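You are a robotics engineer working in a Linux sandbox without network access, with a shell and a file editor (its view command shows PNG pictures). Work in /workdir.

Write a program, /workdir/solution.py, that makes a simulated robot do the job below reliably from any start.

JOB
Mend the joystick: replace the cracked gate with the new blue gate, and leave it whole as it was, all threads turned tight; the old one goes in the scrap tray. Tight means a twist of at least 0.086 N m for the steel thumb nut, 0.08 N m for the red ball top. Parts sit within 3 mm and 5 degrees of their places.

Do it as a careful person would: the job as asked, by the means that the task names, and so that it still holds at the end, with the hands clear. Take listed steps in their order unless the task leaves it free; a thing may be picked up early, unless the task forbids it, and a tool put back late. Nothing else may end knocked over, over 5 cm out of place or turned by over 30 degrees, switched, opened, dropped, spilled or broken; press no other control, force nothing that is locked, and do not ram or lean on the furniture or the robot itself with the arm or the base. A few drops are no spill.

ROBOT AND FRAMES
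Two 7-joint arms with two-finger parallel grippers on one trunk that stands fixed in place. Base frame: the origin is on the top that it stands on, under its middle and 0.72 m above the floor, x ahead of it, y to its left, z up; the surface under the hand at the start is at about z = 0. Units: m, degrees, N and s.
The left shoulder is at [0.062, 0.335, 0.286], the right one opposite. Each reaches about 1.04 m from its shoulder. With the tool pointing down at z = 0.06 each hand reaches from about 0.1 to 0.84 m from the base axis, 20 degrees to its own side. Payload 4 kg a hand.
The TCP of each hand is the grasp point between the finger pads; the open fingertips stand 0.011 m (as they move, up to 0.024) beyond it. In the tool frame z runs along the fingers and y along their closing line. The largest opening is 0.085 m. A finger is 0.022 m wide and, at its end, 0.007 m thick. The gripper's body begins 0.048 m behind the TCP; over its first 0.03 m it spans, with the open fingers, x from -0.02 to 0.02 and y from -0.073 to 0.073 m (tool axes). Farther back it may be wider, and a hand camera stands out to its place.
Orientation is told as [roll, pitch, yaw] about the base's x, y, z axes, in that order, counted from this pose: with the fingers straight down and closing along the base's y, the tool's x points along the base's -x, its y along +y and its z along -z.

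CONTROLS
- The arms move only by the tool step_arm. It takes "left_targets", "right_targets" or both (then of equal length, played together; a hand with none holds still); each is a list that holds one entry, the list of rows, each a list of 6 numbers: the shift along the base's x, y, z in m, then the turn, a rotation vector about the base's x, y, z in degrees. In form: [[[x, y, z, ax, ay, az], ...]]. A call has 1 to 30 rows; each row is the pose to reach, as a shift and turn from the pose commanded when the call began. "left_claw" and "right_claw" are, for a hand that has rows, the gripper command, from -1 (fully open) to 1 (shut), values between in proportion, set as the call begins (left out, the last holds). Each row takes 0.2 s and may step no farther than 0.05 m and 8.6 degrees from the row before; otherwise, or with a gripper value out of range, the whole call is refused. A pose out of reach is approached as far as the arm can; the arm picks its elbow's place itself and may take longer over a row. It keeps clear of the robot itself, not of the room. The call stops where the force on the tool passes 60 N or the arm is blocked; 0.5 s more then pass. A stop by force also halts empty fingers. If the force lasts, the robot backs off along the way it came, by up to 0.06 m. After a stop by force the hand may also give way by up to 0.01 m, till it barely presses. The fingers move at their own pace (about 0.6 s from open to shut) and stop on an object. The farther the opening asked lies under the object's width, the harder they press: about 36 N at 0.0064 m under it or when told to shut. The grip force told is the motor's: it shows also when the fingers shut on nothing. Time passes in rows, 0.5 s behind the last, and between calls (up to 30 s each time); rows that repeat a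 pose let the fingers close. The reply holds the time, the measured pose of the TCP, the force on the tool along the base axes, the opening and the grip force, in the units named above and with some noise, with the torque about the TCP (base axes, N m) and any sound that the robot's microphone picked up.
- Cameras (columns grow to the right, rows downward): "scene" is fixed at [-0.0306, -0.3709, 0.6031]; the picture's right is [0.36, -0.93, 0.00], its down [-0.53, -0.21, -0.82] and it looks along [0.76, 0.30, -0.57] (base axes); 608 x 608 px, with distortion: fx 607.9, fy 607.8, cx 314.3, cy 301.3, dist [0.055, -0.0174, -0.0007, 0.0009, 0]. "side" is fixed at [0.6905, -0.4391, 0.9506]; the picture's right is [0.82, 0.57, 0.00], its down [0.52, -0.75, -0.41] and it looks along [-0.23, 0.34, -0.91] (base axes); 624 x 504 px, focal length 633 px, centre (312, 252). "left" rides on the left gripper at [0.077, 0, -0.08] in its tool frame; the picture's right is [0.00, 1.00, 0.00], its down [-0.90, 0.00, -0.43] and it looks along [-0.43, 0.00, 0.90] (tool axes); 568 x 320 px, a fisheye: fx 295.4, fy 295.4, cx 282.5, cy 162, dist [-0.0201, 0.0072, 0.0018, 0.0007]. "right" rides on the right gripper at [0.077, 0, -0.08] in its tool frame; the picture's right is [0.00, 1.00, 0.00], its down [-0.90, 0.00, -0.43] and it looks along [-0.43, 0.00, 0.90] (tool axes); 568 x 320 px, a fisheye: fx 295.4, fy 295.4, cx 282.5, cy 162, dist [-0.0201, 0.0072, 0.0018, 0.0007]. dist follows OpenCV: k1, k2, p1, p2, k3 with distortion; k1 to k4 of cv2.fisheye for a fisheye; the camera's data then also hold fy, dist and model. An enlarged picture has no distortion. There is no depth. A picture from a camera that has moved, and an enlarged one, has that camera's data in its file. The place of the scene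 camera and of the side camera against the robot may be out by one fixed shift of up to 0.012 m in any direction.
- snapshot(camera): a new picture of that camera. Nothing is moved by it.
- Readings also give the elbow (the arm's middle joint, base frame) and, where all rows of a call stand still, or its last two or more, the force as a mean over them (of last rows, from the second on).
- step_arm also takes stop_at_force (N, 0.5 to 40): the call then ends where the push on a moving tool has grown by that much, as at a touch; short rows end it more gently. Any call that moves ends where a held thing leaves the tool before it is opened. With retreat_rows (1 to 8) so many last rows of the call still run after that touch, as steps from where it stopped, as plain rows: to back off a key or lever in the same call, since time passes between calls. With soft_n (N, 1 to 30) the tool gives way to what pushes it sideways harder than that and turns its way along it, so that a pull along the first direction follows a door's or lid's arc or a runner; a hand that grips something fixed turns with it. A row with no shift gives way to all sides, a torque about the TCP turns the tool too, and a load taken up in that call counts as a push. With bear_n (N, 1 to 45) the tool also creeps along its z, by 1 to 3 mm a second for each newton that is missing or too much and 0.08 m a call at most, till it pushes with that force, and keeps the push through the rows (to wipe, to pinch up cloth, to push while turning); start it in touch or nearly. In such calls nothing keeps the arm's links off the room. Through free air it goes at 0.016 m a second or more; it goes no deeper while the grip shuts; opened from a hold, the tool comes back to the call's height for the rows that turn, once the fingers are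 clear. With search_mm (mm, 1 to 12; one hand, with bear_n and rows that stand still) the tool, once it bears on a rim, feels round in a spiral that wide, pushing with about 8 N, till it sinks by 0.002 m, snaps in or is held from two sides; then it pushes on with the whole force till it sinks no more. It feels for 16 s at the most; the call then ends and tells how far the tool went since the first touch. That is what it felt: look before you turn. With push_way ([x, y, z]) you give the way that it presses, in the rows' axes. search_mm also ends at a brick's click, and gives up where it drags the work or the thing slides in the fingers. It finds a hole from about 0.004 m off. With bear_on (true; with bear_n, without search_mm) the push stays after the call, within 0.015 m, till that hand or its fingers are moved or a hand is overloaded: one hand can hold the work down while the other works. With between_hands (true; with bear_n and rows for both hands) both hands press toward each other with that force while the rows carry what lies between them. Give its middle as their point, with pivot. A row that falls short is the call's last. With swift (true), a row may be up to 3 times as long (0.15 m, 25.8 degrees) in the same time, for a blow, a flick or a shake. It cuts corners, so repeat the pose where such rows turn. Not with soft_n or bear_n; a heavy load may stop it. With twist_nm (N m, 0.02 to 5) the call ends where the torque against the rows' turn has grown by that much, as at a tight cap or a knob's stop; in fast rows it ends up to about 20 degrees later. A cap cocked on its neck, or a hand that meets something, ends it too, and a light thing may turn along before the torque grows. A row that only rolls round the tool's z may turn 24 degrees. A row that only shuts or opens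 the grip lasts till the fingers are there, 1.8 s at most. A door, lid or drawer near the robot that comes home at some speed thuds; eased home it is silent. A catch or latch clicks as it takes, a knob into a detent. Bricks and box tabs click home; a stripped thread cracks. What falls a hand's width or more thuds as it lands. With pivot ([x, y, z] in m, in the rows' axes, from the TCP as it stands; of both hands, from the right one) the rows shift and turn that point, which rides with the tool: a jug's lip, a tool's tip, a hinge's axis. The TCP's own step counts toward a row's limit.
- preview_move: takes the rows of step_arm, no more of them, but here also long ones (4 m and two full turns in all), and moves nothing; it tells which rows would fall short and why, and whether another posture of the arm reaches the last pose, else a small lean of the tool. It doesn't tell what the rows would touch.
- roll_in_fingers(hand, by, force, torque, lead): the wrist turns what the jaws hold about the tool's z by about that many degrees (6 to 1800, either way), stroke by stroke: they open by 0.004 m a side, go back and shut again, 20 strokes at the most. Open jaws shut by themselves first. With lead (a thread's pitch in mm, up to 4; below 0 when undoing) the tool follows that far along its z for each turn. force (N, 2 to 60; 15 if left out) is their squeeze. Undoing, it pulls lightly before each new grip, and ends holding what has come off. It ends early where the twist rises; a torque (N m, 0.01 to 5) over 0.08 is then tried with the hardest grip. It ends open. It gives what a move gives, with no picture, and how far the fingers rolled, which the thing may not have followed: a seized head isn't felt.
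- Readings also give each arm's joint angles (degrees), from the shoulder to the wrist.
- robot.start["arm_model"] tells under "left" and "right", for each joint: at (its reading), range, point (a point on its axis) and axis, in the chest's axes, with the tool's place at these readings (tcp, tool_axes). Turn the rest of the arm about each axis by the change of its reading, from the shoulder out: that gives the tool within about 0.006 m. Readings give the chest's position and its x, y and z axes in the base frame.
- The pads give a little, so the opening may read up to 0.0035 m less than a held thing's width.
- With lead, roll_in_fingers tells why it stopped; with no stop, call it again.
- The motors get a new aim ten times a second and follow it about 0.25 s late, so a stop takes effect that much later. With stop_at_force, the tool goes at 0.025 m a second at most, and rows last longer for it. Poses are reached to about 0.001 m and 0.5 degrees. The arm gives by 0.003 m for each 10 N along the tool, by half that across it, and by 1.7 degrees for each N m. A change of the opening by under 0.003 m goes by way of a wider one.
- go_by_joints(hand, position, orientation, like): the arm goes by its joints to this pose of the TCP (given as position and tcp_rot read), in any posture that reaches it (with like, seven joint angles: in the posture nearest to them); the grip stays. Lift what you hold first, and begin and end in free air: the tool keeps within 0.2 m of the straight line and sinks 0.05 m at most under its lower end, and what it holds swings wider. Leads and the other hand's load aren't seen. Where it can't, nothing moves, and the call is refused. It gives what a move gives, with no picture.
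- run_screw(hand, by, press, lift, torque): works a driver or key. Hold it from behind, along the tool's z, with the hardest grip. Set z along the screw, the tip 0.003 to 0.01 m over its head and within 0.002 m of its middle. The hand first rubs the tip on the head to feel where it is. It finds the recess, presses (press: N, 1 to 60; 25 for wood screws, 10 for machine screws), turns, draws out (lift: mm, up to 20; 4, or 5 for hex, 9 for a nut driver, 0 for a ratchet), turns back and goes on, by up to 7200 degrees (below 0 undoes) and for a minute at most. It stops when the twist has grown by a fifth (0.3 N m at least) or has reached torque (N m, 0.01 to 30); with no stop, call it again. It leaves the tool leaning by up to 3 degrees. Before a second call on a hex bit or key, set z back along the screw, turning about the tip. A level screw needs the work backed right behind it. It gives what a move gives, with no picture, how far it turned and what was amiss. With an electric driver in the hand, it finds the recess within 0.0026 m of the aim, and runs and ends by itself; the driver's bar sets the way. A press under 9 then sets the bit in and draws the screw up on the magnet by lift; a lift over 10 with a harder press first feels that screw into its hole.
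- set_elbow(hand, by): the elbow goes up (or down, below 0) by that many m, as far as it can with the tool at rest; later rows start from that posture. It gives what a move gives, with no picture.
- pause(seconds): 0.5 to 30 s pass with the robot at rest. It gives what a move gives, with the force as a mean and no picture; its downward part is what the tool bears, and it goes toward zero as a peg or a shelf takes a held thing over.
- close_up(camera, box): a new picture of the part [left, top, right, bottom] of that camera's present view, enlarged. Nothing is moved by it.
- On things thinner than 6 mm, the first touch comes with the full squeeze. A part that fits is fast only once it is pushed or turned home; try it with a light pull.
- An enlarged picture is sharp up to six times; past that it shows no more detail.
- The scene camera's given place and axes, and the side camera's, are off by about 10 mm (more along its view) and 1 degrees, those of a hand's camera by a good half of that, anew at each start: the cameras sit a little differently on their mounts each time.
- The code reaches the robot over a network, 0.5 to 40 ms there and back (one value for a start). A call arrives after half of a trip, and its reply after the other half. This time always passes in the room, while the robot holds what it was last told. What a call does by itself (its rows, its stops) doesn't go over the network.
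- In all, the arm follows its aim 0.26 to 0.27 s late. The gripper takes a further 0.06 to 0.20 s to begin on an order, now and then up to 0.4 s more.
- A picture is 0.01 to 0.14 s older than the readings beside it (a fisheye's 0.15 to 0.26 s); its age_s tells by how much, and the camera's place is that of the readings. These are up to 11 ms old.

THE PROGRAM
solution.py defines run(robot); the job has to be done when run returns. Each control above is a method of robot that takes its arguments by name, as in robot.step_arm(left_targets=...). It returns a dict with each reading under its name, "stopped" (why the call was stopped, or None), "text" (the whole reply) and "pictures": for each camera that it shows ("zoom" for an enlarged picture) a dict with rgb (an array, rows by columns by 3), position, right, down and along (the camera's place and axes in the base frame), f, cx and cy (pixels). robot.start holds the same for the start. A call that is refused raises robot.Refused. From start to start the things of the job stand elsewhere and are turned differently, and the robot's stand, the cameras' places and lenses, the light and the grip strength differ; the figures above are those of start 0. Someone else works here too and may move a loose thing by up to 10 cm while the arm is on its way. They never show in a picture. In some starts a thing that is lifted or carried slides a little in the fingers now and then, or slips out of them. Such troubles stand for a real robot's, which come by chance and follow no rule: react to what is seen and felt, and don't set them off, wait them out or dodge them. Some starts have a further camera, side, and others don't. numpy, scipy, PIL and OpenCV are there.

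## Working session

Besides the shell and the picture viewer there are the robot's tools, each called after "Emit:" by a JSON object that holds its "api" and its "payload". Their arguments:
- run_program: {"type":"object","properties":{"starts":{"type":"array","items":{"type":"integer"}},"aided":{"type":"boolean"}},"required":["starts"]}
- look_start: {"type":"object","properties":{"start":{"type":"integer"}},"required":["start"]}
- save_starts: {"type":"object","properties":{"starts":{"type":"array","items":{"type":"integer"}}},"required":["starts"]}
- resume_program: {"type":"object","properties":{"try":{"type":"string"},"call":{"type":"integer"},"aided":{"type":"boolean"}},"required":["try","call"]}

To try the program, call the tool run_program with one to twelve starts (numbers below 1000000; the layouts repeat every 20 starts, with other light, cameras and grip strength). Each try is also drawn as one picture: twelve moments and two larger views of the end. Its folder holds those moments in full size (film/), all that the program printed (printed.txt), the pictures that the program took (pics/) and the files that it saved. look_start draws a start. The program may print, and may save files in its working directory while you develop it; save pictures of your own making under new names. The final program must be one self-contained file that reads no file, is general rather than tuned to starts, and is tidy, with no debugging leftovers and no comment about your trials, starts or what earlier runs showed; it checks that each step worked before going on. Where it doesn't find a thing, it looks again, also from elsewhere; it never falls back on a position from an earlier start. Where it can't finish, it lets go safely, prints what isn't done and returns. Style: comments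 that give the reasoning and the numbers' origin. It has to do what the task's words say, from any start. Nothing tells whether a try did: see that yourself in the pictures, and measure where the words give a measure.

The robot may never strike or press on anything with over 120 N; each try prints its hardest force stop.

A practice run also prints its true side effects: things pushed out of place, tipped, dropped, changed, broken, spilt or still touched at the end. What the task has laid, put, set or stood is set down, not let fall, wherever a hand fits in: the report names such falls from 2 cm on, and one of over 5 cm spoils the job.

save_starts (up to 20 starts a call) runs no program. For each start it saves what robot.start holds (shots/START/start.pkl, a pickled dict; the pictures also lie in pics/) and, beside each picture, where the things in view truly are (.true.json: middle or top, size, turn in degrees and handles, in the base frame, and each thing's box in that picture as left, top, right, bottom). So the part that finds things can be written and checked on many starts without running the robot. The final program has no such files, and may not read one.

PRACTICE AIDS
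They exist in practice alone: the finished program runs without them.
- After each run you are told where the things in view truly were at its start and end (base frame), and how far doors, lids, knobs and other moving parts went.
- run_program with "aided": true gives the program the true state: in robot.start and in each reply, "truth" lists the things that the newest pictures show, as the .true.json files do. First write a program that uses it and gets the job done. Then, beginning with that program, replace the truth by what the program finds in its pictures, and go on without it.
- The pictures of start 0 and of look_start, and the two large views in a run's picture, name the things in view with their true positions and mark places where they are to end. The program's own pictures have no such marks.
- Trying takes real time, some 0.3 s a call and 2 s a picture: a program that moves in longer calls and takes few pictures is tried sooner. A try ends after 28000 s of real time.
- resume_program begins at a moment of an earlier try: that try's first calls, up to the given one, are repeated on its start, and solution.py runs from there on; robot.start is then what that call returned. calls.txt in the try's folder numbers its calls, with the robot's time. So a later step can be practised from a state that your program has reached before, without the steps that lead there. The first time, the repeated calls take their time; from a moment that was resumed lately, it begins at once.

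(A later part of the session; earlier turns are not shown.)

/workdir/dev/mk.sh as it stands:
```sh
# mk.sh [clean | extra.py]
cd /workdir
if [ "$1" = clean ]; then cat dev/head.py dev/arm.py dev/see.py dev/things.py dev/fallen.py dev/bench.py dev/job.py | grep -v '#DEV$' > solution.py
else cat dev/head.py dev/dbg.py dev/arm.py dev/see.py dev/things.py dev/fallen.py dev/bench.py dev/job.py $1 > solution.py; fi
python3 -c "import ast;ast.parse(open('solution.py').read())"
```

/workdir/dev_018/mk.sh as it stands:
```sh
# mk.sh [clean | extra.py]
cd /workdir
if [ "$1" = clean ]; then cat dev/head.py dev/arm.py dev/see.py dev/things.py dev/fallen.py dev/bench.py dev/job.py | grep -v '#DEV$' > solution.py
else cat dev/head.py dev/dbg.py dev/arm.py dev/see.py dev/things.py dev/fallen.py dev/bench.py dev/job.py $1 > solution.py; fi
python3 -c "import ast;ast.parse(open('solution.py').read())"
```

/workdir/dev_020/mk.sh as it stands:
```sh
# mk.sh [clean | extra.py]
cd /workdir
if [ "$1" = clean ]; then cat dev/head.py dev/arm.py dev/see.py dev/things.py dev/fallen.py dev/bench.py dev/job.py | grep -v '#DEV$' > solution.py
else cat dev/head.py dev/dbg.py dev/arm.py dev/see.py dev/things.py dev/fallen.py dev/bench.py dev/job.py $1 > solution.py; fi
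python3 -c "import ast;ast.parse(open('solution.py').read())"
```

```bash
cd /workdir; cat dev/bench.py
```

```text
# --------------------------------------------------------------------------- what stands where

# In the board's frame: two pairs of rails lie across its far end, and the leaflet leans back
# from a line beyond its left edge.
RAILS, RAIL_SIZE = [(0.215, y) for y in (0.09, 0.03, -0.04, -0.1)], (0.07, 0.008)
LEAFLET_Y, LEAFLET_SLOPE, LEAFLET_Z = 0.18, 2.74, 0.265


class Bench:
    """What is known of the things on the table, and where there is room between them."""

    def __init__(self):
        self.case = None  # its pose
        self.board, self.tray = repair_board(), scrap_tray()
        self.ball, self.sleeve, self.cover = Ball(), dust_sleeve(), gate_cover()
        self.nuts = [thumb_nut("first thumb nut", STUDS[0]), thumb_nut("second thumb nut", STUDS[1])]
        self.old_gate, self.new_gate = gate("cracked gate", yellowness), gate("blue gate", blueness)
        self.new_gate.on_stack = False
        self.parts = [self.ball, self.sleeve, *self.nuts, self.cover, self.old_gate, self.new_gate]
        self.taken_spots = []  # places where something unknown was felt

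    def set_case(self, pose):
        self.case = pose
        for part in self.parts:
            if part.on_stack:
                part.lay(place(pose, part.seat), pose[2])

    def housing(self):
        """The case's outline: 270 by 160 mm, with the shaft 68 mm behind its middle."""
        return Thing("case", (0.27, 0.16, CASE_Z)).lay(place(self.case, [0.068, 0, 0]), self.case[2])

    def relief(self, points, margin, without):
        """The height of what stands at these points, but for one part; all is wider by a margin."""
        on_board, on_case = local(self.board.pose, points), local(self.case, points)
        case, well = self.housing().distance(points), apart(on_case, (0, 0), (0.11, 0.124))
        prisms = [(self.board.distance(points), BOARD_Z),
                  (case, WELL_Z), (np.maximum(case, -well), CASE_Z),
                  (apart(on_case, (0, 0), (0.01, 0.01)), SHAFT_TOP_Z),
                  *((apart(on_board, rail, RAIL_SIZE), RAIL_Z) for rail in RAILS),
                  *((apart(on_case, button, (0.032, 0.032)), BUTTON_Z + 0.001) for button in BUTTONS),
                  *((apart(on_case, stud, (0.008, 0.008)), STUD_TOP_Z) for stud in STUDS)]
        if self.tray.at is not None:
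            tray, z = self.tray.distance(points), self.tray.at[2]
            prisms += [(tray, z + TRAY_WALL), (np.maximum(tray, -TRAY_WALL - tray), z + self.tray.size[2])]
        for part in self.parts:
            if part is not without and part.at is not None:
                on_part = local(part.pose, points)
                prisms += [(apart(on_part, (0, 0), piece), part.at[2] + piece[3]) for piece in part.solid]
        return np.max([top * (distance < margin) for distance, top in prisms], axis=0)

    def before_leaflet(self, points):
        """How far points are short of the leaflet's foot. That lies further back than it would at
        the nearest if a part has been seen to roll there."""
        rolled = max(local(self.board.pose, part.at)[1] + 0.02 for part in self.parts if part.at is not None)
        return max(LEAFLET_Y, rolled) - local(self.board.pose, points)[1]

    def clearance(self, points, margin, without):
        """How high points stay over all that stands there, the leaflet included."""
        leaflet = np.clip((margin - self.before_leaflet(points)) * LEAFLET_SLOPE, 0, LEAFLET_Z)
        return np.min(points[..., 2] - np.maximum(leaflet, self.relief(points, margin, without)))

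    def floor(self, thing, point):
        """How high a thing rests if its middle is at this point."""
        if not isinstance(thing, Part):
            return BOARD_Z * (thing is self.tray and self.board.distance(point) < 0)
        if level_distance(point, place(self.case, thing.seat)) < 0.006:
            return thing.drop_height
        x, y = local(self.board.pose, point)
        spans_rails = not thing.round and abs(x - RAILS[0][0]) < 0.04 and abs(y) < 0.1
        return max(float(self.relief(point, 0, thing)), RAIL_Z * spans_rails)

    def could_be(self, thing, at):
        """Not so for a nut where its twin is known to be."""
        return not any(level_distance(at, nut.at) < 0.012
                       for nut in self.nuts if thing in self.nuts and nut is not thing)

    def could_hold(self, part, levels):
        """Which points, on planes one over the other, could be the middle of a part at rest."""
        radius = np.linalg.norm(part.shape() - part.middle, axis=1).max()
        low, high = (self.relief(levels[0], margin, part) for margin in (-0.003, radius))
        return (low < levels[..., 2]) & (levels[..., 2] < high + min(radius, 0.03) + 0.003)

    def could_rest(self, part, at, rot, slack):
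        """A part lies neither within other things nor in the air, and is held up on all sides."""
        points = at + rot.apply(part.shape())
        props = points[points[:, 2] - self.relief(points, 0.008, part) < slack + 0.002]
        reaches = (props - at - rot.apply(part.middle)) @ RING[::6].T
        return (len(props) > 0 and reaches.max(axis=0).min() > -0.005
                and np.min(points[:, 2] - self.relief(points, -0.005, part)) > -slack)

    def could_lie(self, part, at, rot):
        """Nor does it lie where three grips have missed it."""
        misses = sum(level_distance(tcp, at) < 0.02 for tcp, _ in part.failed_grips)
        return self.could_be(part, at) and misses < 3 and self.could_rest(part, at, rot, 0.003)

    def is_seated(self, part):
        x, y = local(self.case, part.at) - part.seat[:2]
        return (part.upright and np.hypot(x, y) < 0.004 and part.at[2] < part.drop_height + 0.004
                and (part.round or abs(wrap(part.yaw - self.case[2], 180)) < 5))

    def is_scrapped(self, part):
        """The gate is 54 mm wide, so with its middle 25 mm within the tray it is within the walls."""
        return (part is self.old_gate and part.upright and self.tray.distance(part.at) < -0.025
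                and part.at[2] < self.tray.at[2] + TRAY_WALL + 0.006)

    # ----------------------------------------------------------------------- room for the hand

    def hand_fits(self, part, tcp, angles, width, margin=0.001):
        """Whether the hand can come down to this pose, with nothing but the part in its way."""
        return can_come_down_on(tcp, angles) and self.clearance(
            tcp + attitude(*angles).apply(hand_shape(width)), margin, part) > -0.001

    def grip_fits(self, part, tcp, angles, width, margin=0.001):
        """The same with the fingers on the part and 4 mm off it, and the wrist short of its ends."""
        return abs(wrap(angles[0] - outward_yaw(tcp))) < 160 and all(
            self.hand_fits(part, tcp, angles, opening, margin) for opening in (width + 0.008, width))

    def is_open(self, part, tcp, angles, _tilt, width):
        """Whether there is room for a grip, and it hasn't failed before."""
        return self.grip_fits(part, tcp, angles, width) and not any(
            np.linalg.norm(tcp - tcp_then) < 0.005 and (rot_then.inv() * attitude(*angles)).magnitude() < 0.35
            for tcp_then, rot_then in part.failed_grips)

    def usual_grips(self, part):
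        """The open grips on an upright part, the best first. Beyond its upright reach the hand
        leans outwards, and then by enough to keep its body off the case."""
        ways = []
        for turn in range(0, 360 * bool(part.upright), 30 if part.round else 180):
            grips = (part.grip_from_above(part.yaw + turn - 90, lean) for lean in (0, *range(25, 51)))
            grip = next((grip for grip in grips if can_come_down_on(*grip[:2])), None)
            if grip and self.is_open(part, *grip):
                room = min(self.room(part, part.at[None], part.yaw + turn)[0], 0.01)
                ways.append((room - 0.001 * grip[2] - 1e-5 * abs(wrap(turn)), grip))
        return [grip for _, grip in sorted(ways, key=lambda way: -way[0])]

    def open_pinch(self, part, shift=0.0):
        """The best pinch that there is room for, or that there would be after a slide."""
        return next((grip for grip in pinches(part, self.case[2])
                     if self.is_open(part, grip[0] + shift, *grip[1:])), None)

    def viewpoints(self, point):
        """The hand's poses for a close look at a point, from different sides where it reaches.
        Where the leaflet is in the way at travel height, it looks from over that."""
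        stances = [(outward_yaw(point) + turn, lean, 0) for turn, lean in
                   ((90, 0), (-90, 0), (0, 20), (0, 0), (40, 40), (-40, 40), (0, 40), (0, 60))]
        poses = [(tcp_for_view(point, angles, height), angles)
                 for height in (TRAVEL_Z, LEAFLET_Z + 0.035) for angles in stances]
        return [pose for pose in poses if self.hand_fits(None, *pose, FULL_OPENING, 0.005)]

    def room(self, part, spots, yaw, more=()):
        """For each spot, the gap that the hand keeps from all else when it holds the part there."""
        others = [self.housing(), self.tray, *self.taken_spots, *more]
        others += [other for other in self.parts
                   if other is not part and not other.on_stack and not other.astray]
        across, along = part.finger_room / 2
        outline = np.mgrid[-across:across:11j, -along:along:11j, 0:1].reshape(3, -1).T
        points = spots[:, None] + attitude(yaw).apply(outline)
        gaps = [other.distance(points).min(axis=1) for other in others
                if other.at[2] + other.size[2] > spots[0, 2] + 0.002]
        # The camera hangs as low as the shaft's top, and must keep off that and off the leaflet.
        camera = spots + attitude(yaw).apply([0, CAMERA_AT[0], 0])
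        gaps += [np.linalg.norm(camera[:, :2] - self.case[:2], axis=1) - 0.03, self.before_leaflet(camera)]
        return np.min(gaps, axis=0)

    def free_spots(self, part, more=()):
        """Level, free places (spot, yaw) for a part, the best first. The board's far end is left
        alone, since the hand swings there to fetch the blue gate."""
        plan = grid((-0.1, 0), (0.2, 0.15), BOARD_Z, 0.005).reshape(-1, 3)
        spots, options = place(self.board.pose, plan), []
        ways = np.linspace(place(self.case, part.seat), spots, 20)
        # What slips over the tray is hard to get out again.
        cost = (0.01 * np.linalg.norm(ways[-1] - ways[0], axis=1)
                + 0.008 * (self.tray.distance(ways).min(axis=0) < part.size[0] / 2 + 0.01))
        for turn in (0, 180, 90, 270):
            yaw, size = self.board.yaw + turn, part.size[1::-1] if turn % 180 else part.size[:2]
            # A plate is best off in line with the studs, even if a quarter of it juts over the edge.
            in_line = (abs(local(self.case, spots)[0]) < 0.015) * (not part.round and turn % 180 == 0)
            margin = (self.board.size[:2] / 2 - np.outer(0.5 - in_line / 4, size) - abs(plan[:, :2])).min(axis=1)
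            gap = np.minimum(self.room(part, spots, yaw, more), margin + (0 if part.round else 0.01))
            # Gaps over 12 mm are all as good; then short ways and little turning decide.
            score = np.minimum(gap, 0.012) - cost + 0.008 * in_line - 0.001 * (turn > 0)
            usable = (gap > 0.002) & (margin > 0) & within_reach(spots + up(TRAVEL_Z), [0])
            options += [(score[i], spots[i], yaw) for i in np.flatnonzero(usable)]
        if part in (self.old_gate, self.new_gate):
            # On a full board a gate can wait on the cover, which is not needed before it.
            options.append((-1, self.cover.at + up(self.cover.size[2]), self.cover.yaw))
        lift = up(part.hold + tip_length(part.width))
        return ((spot, yaw) for _, spot, yaw in sorted(options, key=lambda option: -option[0])
                if self.grip_fits(part, spot + lift, [yaw - 90], part.width, 0.003))

    def way_out(self, part):
        """The shortest slide after which the fingers have room for a part, or None. A plate is to
        come to lie flat; a round part may stay as it is, and go along a gap in the case's well."""
        points, yaw = part.at + part.rot.apply(part.shape()), self.case[2] if part.round else part.yaw
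        flat, lift = attitude(yaw).apply(part.shape()), up(part.hold + tip_length(part.width))
        for length, turn in itertools.product(np.arange(0.02, 0.125, 0.02), range(0, 360, 30)):
            shift = attitude(yaw + turn).apply([length, 0, 0])
            at = part.at + shift
            at[2] = self.relief(at, 0, part)
            swept = points + np.linspace(0, 1, 8)[:, None, None] * shift
            if self.clearance(swept, -0.004, part) < -0.003 or self.board.distance(at) > max(
                    self.board.distance(part.at), -0.01):
                continue
            if self.open_pinch(part, shift) if part.round else (
                    self.clearance(at + flat, 0.002, part) > -0.001 and any(
                        self.hand_fits(part, at + lift, [yaw + side], part.width + 0.008, 0.004)
                        for side in (-90, 90))):
                return shift
        return None
```

```bash
cd /workdir; sed -n 1,370p dev/job.py
```

```text
# --------------------------------------------------------------------------- the job

# The camera's place in the case's frame, its yaw against the case and its lean. Opposite yaws
# part the mount's shift from the case's place, and different leans and heights part its turn.
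CALIBRATION_VIEWS = [((0.06, 0.06, 0.35), -90, 0), ((0.05, 0, 0.26), -250, 20),
                     ((0.07, -0.04, 0.235), -270, 0), ((0.17, 0, 0.27), -180, 0),
                     ((0.04, 0.11, 0.22), -90, -15), ((0, 0.077, 0.24), -90, 0)]

# One reading of the twist has 0.025 N m of noise, so the mean of the three highest is used. From
# 0.15 on, that is beyond what noise adds to the 0.086 asked for; the goal leaves more to spare.
TWIST_PROOF, TWIST_GOAL = 0.15, 0.22


class Job(Bench):
    def __init__(self, robot):
        super().__init__()
        self.robot, self.arm = robot, Arm(robot, "right")
        self.mount, self.carry_gap = np.zeros(6), CARRY_GAP
        # What is held, and how: its origin in the hand's frame, its tilt and its skew.
        self.held, self.grasp = None, None
        self.first_views, self.doubts = [], []

    # ----------------------------------------------------------------------- getting about

    def rise(self):
        """Straight up to travel height; False if the hand or its load is held back."""
        arm = self.arm
        if arm.aim[2] > TRAVEL_Z - 0.01:
            return True
        # A part may be guided until it has left the shaft; the bare fingers are free after 2 cm.
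        free = max(arm.aim[2] + 0.02, SHAFT_TOP_Z + 0.03 if self.held else 0)
        return arm.feel_to([*arm.aim[:2], min(free, TRAVEL_Z)], 6) and arm.move([*arm.aim[:2], TRAVEL_Z])

    def travel(self, to, angles, width=None):
        """At travel height or above, to the place over this one."""
        if not self.rise():
            raise Unfinished("the hand is held back")
        pose = [*to[:2], max(to[2], TRAVEL_Z)], (wrist_yaw(angles[0], to), *angles[1:])
        with suppress(OutOfReach):
            self.arm.move(*pose, width)
            if not self.arm.is_twisted():
                return
        # A move by the joints may dip and swing wide, so it begins high up.
        with suppress(OutOfReach):
            self.arm.move(HOME)
        self.arm.go_home()
        self.arm.move(*pose, width)

    def place_camera(self, eye, *angles):
        self.travel(eye - tool_axes(attitude(*angles)) @ CAMERA_AT, angles,
                    None if self.held else FULL_OPENING)

    # ----------------------------------------------------------------------- looking

    def look(self, box=None):
        """A picture is up to 0.26 s older than the pose that goes with it, so the hand rests first."""
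        self.arm.wait()
        if self.arm.aim[2] > TRAVEL_Z - 0.01:
            self.arm.note_landing()
        if box is None:
            reply = self.robot.snapshot(camera="right")
        else:
            reply = self.robot.close_up(camera="right", box=box)
        keep(self, reply, box)  #DEV
        return View(reply["pictures"]["right" if box is None else "zoom"], self.mount)

    def close_views(self, point, count):
        for pose in self.viewpoints(point)[:count]:
            with suppress(OutOfReach):  # a picture from nearby does as well
                self.travel(*pose)
            yield self.look(MIDDLE)

    def surveys(self):
        """Pictures of the whole work area from several places, the first from high over its middle."""
        for eye in [(0.6, -0.12, 0.48), (0.5, -0.22, 0.34), (0.7, -0.22, 0.34), (0.58, -0.05, 0.34)]:
            self.place_camera(np.array(eye), *HOME_ANGLES)
            yield self.look()

    def calibrate(self):
        """Find the case and the camera's true mount together, from views round the buttons. The
        mount is given to 6 mm or so, and the studs need less than one."""
        self.arm.go_home()
        for overview in self.surveys():
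            pose = spot_case(overview, *WORK_AREA)
            if pose is None:
                continue
            views = [overview]
            for eye, yaw, lean in CALIBRATION_VIEWS:
                self.place_camera(place(pose, eye), pose[2] + yaw, lean)
                views.append(self.look())
            middle = place(pose, BUTTONS.mean(axis=0))[:2]
            rough = [(view, spot_case(view, middle, (0.09, 0.09))) for view in views]
            sightings = [(view, see_buttons(view, guess, 0.005)) for view, guess in rough
                         if guess is not None]
            sightings = [(view, pairs) for view, pairs in sightings if len(pairs) >= 3]
            if len(sightings) < 5:
                continue
            pose, mount, _ = adjust(sightings, pose, self.mount, True)
            sightings = [(view, see_buttons(view, pose, 0.001) + see_stack(view, pose))
                         for view, _ in sightings]
            if min(len(pairs) for _, pairs in sightings) < 3:
                continue
            pose, mount, miss = adjust(sightings, pose, mount, True)
            log("CAL", pose, mount, miss, [len(p) for _, p in sightings])  #DEV
            # Marks are found to 0.2 pixels; views that disagree by more saw the case move.
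            if miss < 0.4:
                self.mount = mount
                return self.set_case(pose)
        raise Unfinished("the joystick was not found")

    def check_case(self, part):
        """Go over a part's seat and measure the case anew: it stands loose, and may have moved."""
        pose, search = self.case, self.surveys()
        for _ in range(6):
            if self.held:
                self.travel(*self.hand_pose(place(pose, part.seat), pose[2]))
            else:
                self.travel(place(pose, part.seat), (pose[2] - 90, 0), part.width + 0.01)
            view = self.look()
            pairs = see_buttons(view, pose, 0.004)
            if len(pairs) >= 5:
                exact, _, miss = adjust([(view, pairs)], pose, self.mount, False)
                log("CASE", np.round(exact * [1000, 1000, 1], 2), len(pairs), round(miss, 2))  #DEV
                if miss < 0.5:
                    return self.set_case(exact)
            rough = spot_case(view, pose[:2], (0.28, 0.2))
            if rough is None or level_distance(rough, pose) < 0.002:
                rough = spot_case(next(search, view), *WORK_AREA)
            pose = pose if rough is None else rough
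        raise Unfinished("the case was not found again")

    def case_has_stayed(self):
        """From low down, too few buttons show to measure the case, but enough to tell a shift."""
        view = self.look()
        marks = [(place(self.case, button), pixel) for button, pixel in see_buttons(view, self.case, 0.003)]
        misses = [np.linalg.norm(view.project(at) - pixel) / view.pixels_per_metre(at) for at, pixel in marks]
        log("STAYED", np.round(np.array(misses) * 1000, 2))  #DEV
        return len(misses) >= 3 and np.median(misses) < 0.0007

    def sightings(self, thing, view, around, half, levels):
        found = thing.search(view, around[:2], half, levels, lambda point: self.floor(thing, point))
        log("SEARCH", thing.name, [(round(s, 2), np.round(a * 1000, 1).tolist(), round(float(y), 1)) for s, a, y in found[:3]])  #DEV
        # In a single view, the leaflet's pictures of a thing look like the thing.
        return [(share, at, yaw) for share, at, yaw in found
                if thing is self.board or self.could_be(thing, at) and self.before_leaflet(at) > -0.02]

    def inspect(self, thing, point):
        """Look closely round a point; True if the thing stands there, and its place is then noted."""
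        for _ in range(2):
            found = [sighting for view in self.close_views(point, 1)
                     for sighting in self.sightings(thing, view, point, (0.1, 0.1), [self.floor(thing, point)])]
            if not found or found[0][0] < 0.7 * thing.needs:
                return False
            share, at, yaw = found[0]
            if share >= thing.needs and level_distance(at, point) < 0.03:
                thing.lay(at, thing.nearest_yaw(yaw))
                return True
            point = at
        return False

    def locate(self, thing):
        """Find it upright: where it was last, else closely at each likely place on the table."""
        likely = (at for view in self.surveys()
                  for share, at, _ in self.sightings(thing, view, *WORK_AREA, (0.01, CASE_Z))[:3]
                  if share > 0.6 * thing.needs)
        return any(self.inspect(thing, at) for at in itertools.chain([thing.at], likely) if at is not None)

    def inspect_fallen(self, part, suspect):
        """Look round a point from three sides; True if the part lies there, in whatever way."""
        point = suspect
        for _ in range(2):
            views = list(self.close_views(np.array([*point[:2], 0.04]), 3))
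            poses = fallen_poses(part, views, point, self) if len(views) > 1 else []
            log("FALLEN", part.name, np.round(point * 1000), *(f"| {a:.2f} {np.round((p + r.apply(part.middle)) * 1000, 1)} t{np.degrees(np.arccos(r.apply(up(1))[2].clip(-1, 1))):.0f} {self.could_lie(part, p, r):d}" for a, p, r in poses[:5]))  #DEV
            agreement, at, rot = next((pose for pose in poses if self.could_lie(part, *pose[1:])),
                                      (0, point, None))
            # In the middle of the pictures, a nut on its side agrees by 0.5 and all else by more.
            # Chance gives up to 0.55, so the less is believed the further from where it was sought.
            needs = 0.43 + min(level_distance(at, suspect), 0.13)
            if agreement > needs and level_distance(at, point) < 0.035:
                part.lay_as_seen(views, at, rot, self.floor(part, at))
                return True
            if agreement < needs - 0.1 or level_distance(at, point) < 0.02:
                return False
            point = at
        return False

    def locate_fallen(self, part):
        """Find it however it lies: where it was last, else wherever the table has changed since
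        the beginning and no other part accounts for that."""
        if self.inspect_fallen(part, part.at):
            return
        tried, others = [], [other for other in self.parts if other is not part]
        for then, now in zip(self.first_views, self.surveys()):
            for point in sorted(changes(then, now, others), key=lambda at: level_distance(at, part.at))[:4]:
                if all(level_distance(point, at) > 0.03 for at in tried):
                    tried.append(point)
                    if self.inspect_fallen(part, point):
                        return
        part.failed_grips.clear()
        raise Unfinished(f"the {part.name} was not found")

    def take_stock(self):
        """Find everything before anything is taken apart."""
        self.first_views = list(self.surveys())
        for view in self.first_views:
            found = self.sightings(self.board, view, self.case, (0.45, 0.32), [0.0])
            if found and found[0][0] >= self.board.needs:
                self.board.lay(*found[0][1:])
                break
        else:
            raise Unfinished("the board was not found")
        for thing in (self.tray, self.new_gate):
            found = self.sightings(thing, view, *WORK_AREA, [0.01])
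            if found and found[0][0] >= thing.needs:
                thing.lay(*found[0][1:])
            elif not self.locate(thing):
                raise Unfinished(f"the {thing.name} was not found")

    # ----------------------------------------------------------------------- what is held

    def held_pose(self, grasp):
        return self.arm.position + self.arm.rot.apply(grasp[:3]), self.arm.rot * turn_in_hand(*grasp[3:])

    @property
    def held_at(self):
        return self.held_pose(self.grasp)[0]

    def measure_grasp(self, resting=False):
        """See how the part sits in the fingers; False if it isn't seen as it should be.

        One picture can't tell a shift along the fingers from one across them. While the part
        still rests, its height is known and the picture gives the other; later, gravity can only
        have drawn it down, or a push up."""
        view = self.look(FINGERS)
        if resting:
            way, shifts = attitude(self.arm.yaw).apply([1, 0, 0]), np.arange(-4, 4.1, 0.5)
            spread = [0.001, 0.0005, 2e-5, 0.1, 0.2]
        else:
            way, shifts = up(1), np.arange(-9, 7.1, 0.5)
            spread = [0.0001, 0.0002, 0.001, 0.3, 0.1]
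        nudge = np.array([*self.arm.rot.inv().apply(way), 0, 0]) / 1000
        grasp, share = self.held.fit(view, self.held_pose, [self.grasp + s * nudge for s in shifts],
                                     spread, 0.001)
        log("GRASP", self.held.name, resting, np.round(self.grasp * [1e3, 1e3, 1e3, 1, 1], 2), np.round((grasp - self.grasp) * [1e3, 1e3, 1e3, 1, 1], 2), round(share, 2))  #DEV
        # The fingers hide up to a third of the outline.
        if share >= 0.8 * self.held.needs:
            self.grasp = grasp
            return True
        return False

    def level_attitude(self, yaw):
        """The hand's angles that hold the part as level as it can, and turned like this."""
        tilt, skew = np.clip(self.grasp[3], *LEAN_RANGE), self.grasp[4]
        if self.held.round:
            return yaw - 90, tilt if abs(tilt) > 4 else 0.0, 0.0
        return yaw - 90 - skew, tilt, 0.0

    def burden(self, angles):
        """Points all over the hand and its load, counted from the TCP."""
        load = self.grasp[:3] + turn_in_hand(*self.grasp[3:]).apply(self.held.shape())
        return attitude(*angles).apply(np.vstack([hand_shape(self.arm.load), load]))

    def hand_pose(self, spot, yaw):
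        """The hand's pose at which its load, or else its own lowest point, stands on a spot."""
        angles = self.level_attitude(yaw)
        middle = self.grasp[:3] + turn_in_hand(*self.grasp[3:]).apply(self.held.middle)
        tcp = spot - attitude(*angles).apply(middle)
        return np.array([*tcp[:2], spot[2] - self.burden(angles)[:, 2].min()]), angles

    def low_path(self, stops):
        """Poses (place and three angles) from stop to stop, each low over what is in the way there."""
        path = [stops[0]]
        for stop in stops[1:]:
            # From pose to pose, 12 mm or 7 degrees, no point near the table skips the 8 mm margins.
            change = stop - path[-1]
            steps = max(np.linalg.norm(change[:2]) / 0.012, np.abs(change[3:]).sum() / 7)
            path += list(np.linspace(path[-1], stop, int(steps) + 2)[1:])
        path = np.array(path)
        heights = [-self.clearance(self.burden(pose[3:]) + [*pose[:2], 0], 0.008, self.held) for pose in path]
        path[:, 2] = np.minimum(maximum_filter(heights, 3) + self.carry_gap, TRAVEL_Z)
        return path

    def route(self, begin, end):
        """A plate goes end first if it can, and turns only at the ends of its way. Should it slip, it
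        then comes to lie as a ramp with both long sides free, and not on edge against a wall."""
        way = (end - begin)[:2] @ [1, 1j]
        if not self.held.round and abs(end[4]) < 5 and abs(way) > 0.03:
            yaws = [wrist_yaw(np.angle(way, deg=True) + turn, end) for turn in (0, 180)]
            for yaw in sorted(yaws, key=lambda yaw: abs(yaw - (begin[3] + end[3] + outward_yaw(end)) / 3)):
                path = self.low_path([begin, *(np.array([*stop[:3], yaw, *end[4:]]) for stop in (begin, end)), end])
                if path[:, 2].max() < TRAVEL_Z and abs(yaw - outward_yaw(end)) < 150:
                    return path
        return self.low_path([begin, end])

    def carry(self, tcp, angles):
        """Lift the load and take it over a place: slowly, and low over whatever is on the way."""
        arm = self.arm
        path = self.route(np.array([*arm.aim, arm.yaw, *arm.tilts]),
                          np.array([*tcp, wrist_yaw(angles[0], tcp), *angles[1:]]))
        if not arm.feel_to([*arm.aim[:2], max(path[0, 2], arm.aim[2] + 0.001)], 6):
            raise Unfinished(f"the {self.held.name} does not come free")
        if not arm.move(path[-1, :3], path[-1, 3:], via=path[1:-1], stop_at_force=8):
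            self.carry_gap += 0.008
            raise Unfinished(f"the {self.held.name} met something on its way")
        arm.note_landing()

    def clasp(self, part, width):
        """Shut the fingers, and check by their opening that the part is between them. A round one
        that lies aslant may turn as they close, onto its narrowest width."""
        arm = self.arm
        arm.fingers(0)
        least = min(width, part.width, part.size[2]) if part.round and not part.upright else width
        if not least - 0.003 < arm.opening < width + 0.0015:
            raise Unfinished(f"the fingers did not close on the {part.name}")
        self.held, arm.load = part, width if arm.opening > width - 0.003 else arm.opening
        part.astray, part.failed_grips = True, []

    def grip(self, part, tcp, angles, tilt, width):
        """Come down with 5 mm of room at each finger, at last along the fingers, and hold the part."""
        arm, before = self.arm, tcp + attitude(*angles).apply(up(0.015))
        part.failed_grips.append((tcp, attitude(*angles)))
        self.travel(before, angles, width + 0.01)
        if arm.feel_to(before) and arm.feel_to(tcp):
            arm.note_landing()
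            if arm.position[2] - tcp[2] > 0.0008:
                arm.feel_to(arm.aim + up(0.002))
                arm.feel_to(tcp)
        elif arm.position[2] - tcp[2] > 0.002:
            raise Unfinished(f"the fingers met something over the {part.name}")
        else:
            arm.move(arm.aim + up(0.0015))  # the tips swing down as they shut
        self.clasp(part, width)
        middle = arm.rot.inv().apply(part.at + part.rot.apply(part.middle) - arm.position) * [1, 0, 1]
        self.grasp = np.array([*(middle - turn_in_hand(tilt, 0).apply(part.middle)), tilt, 0])

    def release(self):
        """Open by 4 mm a side, which still leaves the fingers room in the tray."""
        part, self.held = self.held, None
        if part:
            at, rot = self.held_pose(self.grasp)
            part.lay(at, self.arm.yaw + 90, rot)
        self.arm.fingers(min(self.arm.opening + 0.009, FULL_OPENING))

    # ----------------------------------------------------------------------- laying things down

    def set_down(self, spot, yaw):
        """Lower the part until it touches, and let go. It may hang some millimetres low in the
        fingers; a touch that comes earlier than that is on something else."""
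        part, (tcp, angles) = self.held, self.hand_pose(spot, yaw)
        self.carry(tcp, angles)
        if not self.arm.feel_to(tcp + up(0.009)) or self.arm.feel_to(tcp - up(0.009), force=3, step=0.002):
            if self.tray.distance(spot) > 0:
                self.taken_spots.append(Thing("unknown", (*part.finger_room, 0.05)).lay(spot, yaw))
            raise Unfinished(f"the {part.name} did not touch down where it should")
        log("PUT", part.name, np.round(self.held_at * 1000, 1))  #DEV
        self.release()
        # A round part that was turned over on the way may not have come to stand upright.
        part.at[2], part.astray = spot[2], part.round and angles[1] != 0

    def put_aside(self, part):
        kept = []
        if self.cover.on_stack:
            # The cover comes last and needs the most room, so its place is kept free.
            kept = [Thing("kept", (*self.cover.finger_room, 0.01)).lay(*spot)
                    for spot in itertools.islice(self.free_spots(self.cover), 1)]
        for spot, yaw in self.free_spots(part, kept):
            if self.grip_fits(part, *self.hand_pose(spot, yaw), self.arm.load, 0.002):
                log("SPOT", part.name, np.round(local(self.board.pose, spot), 3), yaw - self.board.yaw)  #DEV
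                return self.set_down(spot, yaw)
```

```bash
cd /workdir; sed -n 371,720p dev/job.py
```

```text
        raise Unfinished(f"there is no free place for the {part.name}")

    # ----------------------------------------------------------------------- picking things up

    def swivel(self, part):
        """Turn a far plate towards the shoulder, since a leaning hand only grips it lengthwise.

        Squeezing it askew would wedge it. So the fingers stay open and straddle it like a
        spanner, 38 degrees askew: the most at which they still pass its 54 mm with 3 mm to spare."""
        arm = self.arm
        askew = wrap(part.yaw - 90 - outward_yaw(part.at) - 20, 180) + 20
        yaw = outward_yaw(part.at) + askew - np.sign(askew) * 38
        # Turned further than this it would drop between its rails.
        turn = -np.sign(askew) * np.clip(abs(askew) - 25, 10, 45)

        def pose(share, lean, width):
            # The fingers' corners dip 5 mm down its sides. It is also drawn 8 mm off the case.
            angles = yaw + share * turn, lean
            behind = attitude(angles[0]).apply([0.003, 0, 0])
            away = attitude(self.case[2]).apply([0.008 * share, 0, 0])
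            return tcp_for_tips(part.at + behind + away + up(0.005), angles, width), angles

        lean = next((lean for lean in range(30, 56) if within_reach(*pose(0, lean, FULL_OPENING))), None)
        if lean is None:
            raise Unfinished(f"the {part.name} is out of reach")
        log("SWIVEL", askew, yaw, turn, lean)  #DEV
        self.travel(*pose(0, lean, FULL_OPENING), FULL_OPENING)
        if not arm.feel_to(pose(0, lean, FULL_OPENING)[0]):
            raise Unfinished(f"the fingers met something over the {part.name}")
        arm.move(pose(0, lean, 0.077)[0], width=0.077, rest=1, stop_at_force=10)
        for share in (1 / 3, 2 / 3, 1):
            if not arm.move(*pose(share, lean, 0.077), step=0.0008, stop_at_force=10):
                break
        arm.fingers(FULL_OPENING)

    def drag(self, part):
        """Press on a part with shut fingertips, and slide it to where there is room to grip it.
        They would slip down a steep plate; that is drawn over by its upper edge, to fall flat."""
        middle, normal = part.at + part.rot.apply(part.middle), part.rot.apply(up(1))
        if not part.round and normal[2] < np.cos(np.radians(35)):
            points = part.at + part.rot.apply(part.shape())
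            top = points[points[:, 2] > points[:, 2].max() - 0.008].mean(axis=0)
            shift = 0.07 * unit(normal * [1, 1, 0])
        else:
            top, shift = middle + part.middle, self.way_out(part)
        on_buttons = part.distance(place(self.case, BUTTONS)).min() < BUTTON_RADIUS
        stances = [(outward_yaw(top) + turn, lean, 0) for lean in (0, 30, 45) for turn in (0, 45, -45, 90, -90)]
        poses = [(tcp_for_tips(top, angles, 0), angles) for angles in stances if shift is not None]
        poses = [(tcp, angles) for tcp, angles in poses
                 if all(self.hand_fits(part, tcp + share * shift, angles, 0) for share in (0, 0.5, 1))]
        log("DRAG", part.name, shift, len(poses), on_buttons)  #DEV
        if not poses or on_buttons and top[2] > CASE_Z:
            part.failed_grips.clear()
            raise Unfinished(f"there is no way to get at the {part.name}")
        part.astray = True
        self.travel(*poses[0], 0)
        self.arm.feel_to(poses[0][0] - up(0.004), force=3)
        rows = [[*shift * share, 0, 0, 0] for share in np.linspace(0, 1, 20)]
        self.arm.play(rows, bear_n=6, push_way=[0, 0, -1])

    def find(self, part):
        """See to it that a part is on its seat, or stands upright where the fingers can take it.

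        A fallen part is pinched as it lies and stood aside, which takes two goes from upside down."""
        if part.on_stack and not part.astray:
            return
        for attempt in range(12):
            if part.astray or not self.locate(part):
                self.locate_fallen(part)
            part.on_stack = self.is_seated(part)
            if part.on_stack or self.is_scrapped(part) or self.usual_grips(part):
                part.astray = False
                return
            if attempt < 3 and part.upright and not part.round and not can_come_down_on(part.at, [0]):
                self.swivel(part)
            elif pinch := self.open_pinch(part):
                log("PINCH", part.name, np.round(pinch[0] * 1000, 1), np.round(pinch[1]), round(pinch[2]), pinch[3])  #DEV
                self.grip(part, *pinch)
                self.put_aside(part)
                part.astray = True
            else:
                self.drag(part)
        raise Unfinished(f"the {part.name} could not be stood upright")

    def take(self, part):
        """Get hold of a part that has been found, and free it from its thread."""
        log("== take", part.name)  #DEV
        if part.on_stack:
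            self.check_case(part)
        if part.on_stack and part.pitch:
            self.unscrew(part)
            self.measure_grasp()
        else:
            self.grip(part, *part.grip_from_above(part.yaw - 90) if part.on_stack else self.usual_grips(part)[0])
            self.measure_grasp(resting=True)
        part.on_stack = False

    # ----------------------------------------------------------------------- threads

    def stroke_ends(self, part):
        """The yaws between which the wrist can turn there: the clockwise end first."""
        middle = outward_yaw(place(self.case, part.seat))
        return middle - 160, middle + 160

    def regrip(self, part, turns_out, yaw):
        """Let go of a part that is so many turns off its seat, turn back, and hold it again."""
        at = place(self.case, part.seat) + up(part.pitch * np.clip(turns_out, 0, THREAD_TURNS))
        self.held = None
        self.arm.move(at + up(part.hold + tip_length(part.width)), width=part.width + 0.009, rest=2)
        self.arm.note_landing()
        self.arm.roll(self.arm.yaw - yaw)
        self.clasp(part, part.width)
        self.grasp[:3] = 0, 0, at[2] - self.arm.position[2]

    def is_held_by_thread(self):
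        """A light pull; the arm gives 1.2 mm before it feels 4 N."""
        return not self.arm.feel_to(self.arm.aim + up(0.006), step=0.001)

    def unscrew(self, part):
        begin, end = self.stroke_ends(part)
        self.arm.roll(self.arm.yaw - begin)
        self.grip(part, *part.grip_from_above(self.arm.yaw))
        turns = 0.0
        for _ in range(THREAD_TURNS + 5):
            turns -= self.arm.roll(self.arm.yaw - end) / 360
            if not self.is_held_by_thread() and self.arm.feel_to(self.arm.aim + up(0.008), 6):
                log("UNSCREWED", round(turns, 2))  #DEV
                return
            self.regrip(part, turns, begin)
        raise Unfinished(f"the {part.name} does not come off its thread")

    def tighten(self, part):
        """Turn on in small steps, and return the twist that the part withstood. It is read right
        after each step, while the hand still turns; at rest it ebbs away.

        The ball runs up against a hard stop, so it goes by single degrees. The nut's twist grows
        over some 35 degrees, and a weak grip cams over its corners, one every 45 degrees."""
        step, count = (1.0, 30) if part is self.ball else (3.0, 45)
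        twists = []
        for _ in range(count):
            self.arm.roll(step)
            twists.append(self.arm.read("ft_torque")[2])
            twist = np.mean(sorted(twists)[-3:])
            if twist >= TWIST_GOAL or twists[-1] >= 1.5 * TWIST_GOAL:
                break
        return twist

    def screw_home(self, part):
        arm = self.arm
        end, begin = self.stroke_ends(part)
        turns = arm.roll(arm.yaw - end, bear_n=3, twist_nm=0.07) / 360
        if not self.is_held_by_thread():
            raise Unfinished(f"the {part.name} did not catch its thread")
        part.on_stack, twists = True, []
        for _ in range(THREAD_TURNS + 6):
            self.regrip(part, THREAD_TURNS - turns, begin)
            # A fast stroke ends 20 degrees late, which is too late for the ball's hard stop.
            pace = 8 if part is self.ball and turns > THREAD_TURNS - 2 else 23
            turns += arm.roll(arm.yaw - end, pace, twist_nm=0.07) / 360
            if arm.reply["stopped"]:
                self.regrip(part, THREAD_TURNS - turns, begin)
                twists.append(self.tighten(part))
                log("TIGHT", part.name, round(turns, 2), twists)  #DEV
                if twists[-1] >= TWIST_PROOF or len(twists) == 4:
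                    break
        # Where it stopped at another count of turns, it must at least be seen on its seat.
        if not (twists and abs(turns - THREAD_TURNS) < 0.3
                or self.measure_grasp() and abs(self.held_at[2] - part.seat[2]) < 0.0025):
            raise Unfinished(f"the {part.name} did not run down to its seat")
        if max(twists, default=0) < TWIST_PROOF:
            self.doubts.append(f"the {part.name} was not felt to be tight")

    # ----------------------------------------------------------------------- putting together

    def settle(self, goal, yaw):
        """Bring the part within 0.35 mm of the line through the goal, and within 0.4 degrees.

        Each move lands with a scatter of its own, but the readings are exact and a creep keeps
        the line. So the hand bobs by 2 mm until a landing is good."""
        arm = self.arm
        yaw, lean, _ = self.level_attitude(yaw)
        for attempt in range(16):
            askew = not self.held.round and abs(wrap(arm.read("tcp_rot")[2] - yaw)) > 0.4
            if askew:
                arm.aim_rot = arm.rot
            elif level_distance(self.held_at, goal) < 0.00035:
                break
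            tcp = goal - arm.rot.apply(self.grasp[:3]) + up(0.002 * (attempt % 2 == 0))
            arm.move(tcp, (wrist_yaw(yaw, tcp), lean) if askew else None, rest=2)
            arm.note_landing()
        log("SETTLED", attempt, np.round((self.held_at - goal) * 1000, 2))  #DEV

    def slide_on(self, part):
        """Creep down with 3 N until the part is as low as it goes. Where it sticks on a tip or a
        shoulder, feel round in a spiral of 2 mm, lightly enough to leave the case standing."""
        arm, spirals = self.arm, 0
        press = dict(bear_n=3, push_way=[0, 0, -1])
        while True:
            before = self.held_at[2]
            # With 3 N it creeps about 1 mm a row.
            arm.play(np.zeros((int(np.clip((before - part.drop_height) * 1000 + 3, 5, 30)), 6)), **press)
            log("CREEP", round(self.held_at[2] * 1000, 1))  #DEV
            if self.held_at[2] < part.drop_height + 0.001:
                return
            if before - self.held_at[2] > 0.001:
                continue
            # It may be home after all, having slid down in the fingers.
            if self.measure_grasp() and self.held_at[2] < part.drop_height + 0.0012:
                return
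            if spirals == 3:
                raise Unfinished(f"the {part.name} does not slide on")
            spirals += 1
            steps = np.arange(1, 29)
            path = 0.0022 * np.minimum(steps / 22, 1) * np.exp(1j * (0.7 * steps + 2 * spirals))
            arm.play([[p.real, p.imag, 0, 0, 0, 0] for p in (*path, 0j, 0j)], **press)

    # ----------------------------------------------------------------------- the steps

    def remove(self, part):
        """Take a part off the stack and lay it aside."""
        if part.on_stack or part.astray:
            self.find(part)
            self.take(part)
            self.put_aside(part)

    def scrap(self, part):
        """Lay the cracked gate in the tray, and look again until it is seen lying there."""
        for _ in range(3):
            if not self.locate(self.tray):
                raise Unfinished("the scrap tray was not found")
            self.find(part)
            if self.is_scrapped(part):
                return
            self.take(part)
            spot = self.tray.at + up(TRAY_WALL)
            # The tray fits the gate either way round; the camera goes on the side with more room.
            self.set_down(spot, max(self.tray.yaw, self.tray.yaw + 180, key=lambda yaw: min(
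                0.03, self.before_leaflet(spot + attitude(yaw).apply([0, CAMERA_AT[0], 0])))))
        raise Unfinished(f"the {part.name} is not in the tray")

    def fit(self, part):
        """Put a part in its place on the stack, and screw it tight if it has a thread."""
        if not part.astray:  # a fallen one may hide the buttons
            self.check_case(part)
        self.find(part)
        self.take(part)
        log("== fit", part.name)  #DEV
        if part.round and self.level_attitude(0)[1]:
            raise Unfinished(f"the {part.name} is not held upright")
        goal = place(self.case, [*part.seat[:2], part.entry + 0.006])
        self.carry(*self.hand_pose(goal, self.case[2]))
        if not self.case_has_stayed():
            self.check_case(part)
            goal = place(self.case, [*part.seat[:2], part.entry + 0.006])
        if not self.measure_grasp():
            raise Unfinished(f"the {part.name} sits askew in the fingers")
        tcp, angles = self.hand_pose(goal, self.case[2])
        self.arm.move([*tcp[:2], self.arm.aim[2]], (wrist_yaw(angles[0], tcp), *angles[1:]))
        if not self.arm.feel_to(tcp):
            raise Unfinished(f"the {part.name} met something over its place")
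        self.arm.note_landing()
        self.settle(goal, self.case[2])
        self.slide_on(part)
        # Only round its studs or its shaft can a part be this low and still in line.
        if level_distance(self.held_at, goal) > 0.003 or self.held_at[2] < part.seat[2] - 0.004:
            raise Unfinished(f"the {part.name} went beside its place")
        if part.pitch:
            self.screw_home(part)
        self.release()
        part.on_stack, part.astray = True, False
        self.set_case(self.case)

    # ----------------------------------------------------------------------- the whole of it

    def get_clear(self):
        """After a failed step, go up: with the part if it comes freely, else without it."""
        with suppress(Unfinished):
            if self.held and self.arm.load and self.rise():
                return
        self.release()
        self.rise()

    def recover(self, part):
        """Get the hand free and empty. A part that is set down and gripped anew sits squarely again."""
        self.get_clear()
        with suppress(Unfinished):  # a knock may have moved the case, or a fallen plate hide it
            self.check_case(part)
        if self.held and self.arm.load:
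            self.measure_grasp()
            self.put_aside(self.held)
        elif self.held:
            self.release()

    def persist(self, step, part):
        """Do a step; after a failure, start it afresh from wherever things then are."""
        for failures in range(8):
            try:
                if failures:
                    self.recover(part)
                    # If it goes wrong again, the part may not lie as it is thought to.
                    part.astray |= failures > 1
                return step(part)
            except (Unfinished, self.robot.Refused) as trouble:
                log("!! TROUBLE", part.name, trouble)  #DEV
                print(f"Trouble with the {part.name}: {trouble}.")
        raise Unfinished(f"gave up on the {part.name}")

    def steps(self):
        """Last down is first up, so no part lies in the way of the fingers for another."""
        stack = [self.cover, *self.nuts[::-1], self.sleeve, self.ball]
        return [*((f"take off the {part.name}", self.remove, part) for part in stack[::-1]),
                ("lay the cracked gate in the scrap tray", self.scrap, self.old_gate),
                *((f"fit the {part.name}", self.fit, part) for part in (self.new_gate, *stack)),
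                ("check the scrap tray", self.scrap, self.old_gate)]

    def withdraw(self):
        """Set down whatever is still held, and leave the hand high over the work."""
        for _ in range(3):
            with suppress(Unfinished, self.robot.Refused):
                if self.held:
                    self.recover(self.held)
                return self.travel(HOME, HOME_ANGLES)


def run(robot):
    # The left hand starts over the leaflet, where the right one's wrist would meet it.
    left = Arm(robot, "left")
    for stop in ([*left.aim[:2], 0.4], [0.36, 0.3, 0.42]):
        with suppress(Unfinished):  # with a joint at its end, it gets as near as it can
            left.move(stop)
    job = Job(robot)
    to_do = job.steps()
    try:
        job.calibrate()
        job.take_stock()
        while to_do:
            job.persist(*to_do[0][1:])
            to_do.pop(0)
    except (Unfinished, robot.Refused) as trouble:
        print(f"Stopped: {trouble}. Not done: {'; '.join(name for name, *_ in to_do)}.")
    job.withdraw()
    for doubt in job.doubts:
        print(f"Not sure: {doubt}.")
    if not to_do and not job.doubts:
        print("The joystick is mended.")
```

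```bash
cd /workdir; sh dev/mk.sh dev/e5.py; wc -l solution.py
```

```text
1969 solution.py
```

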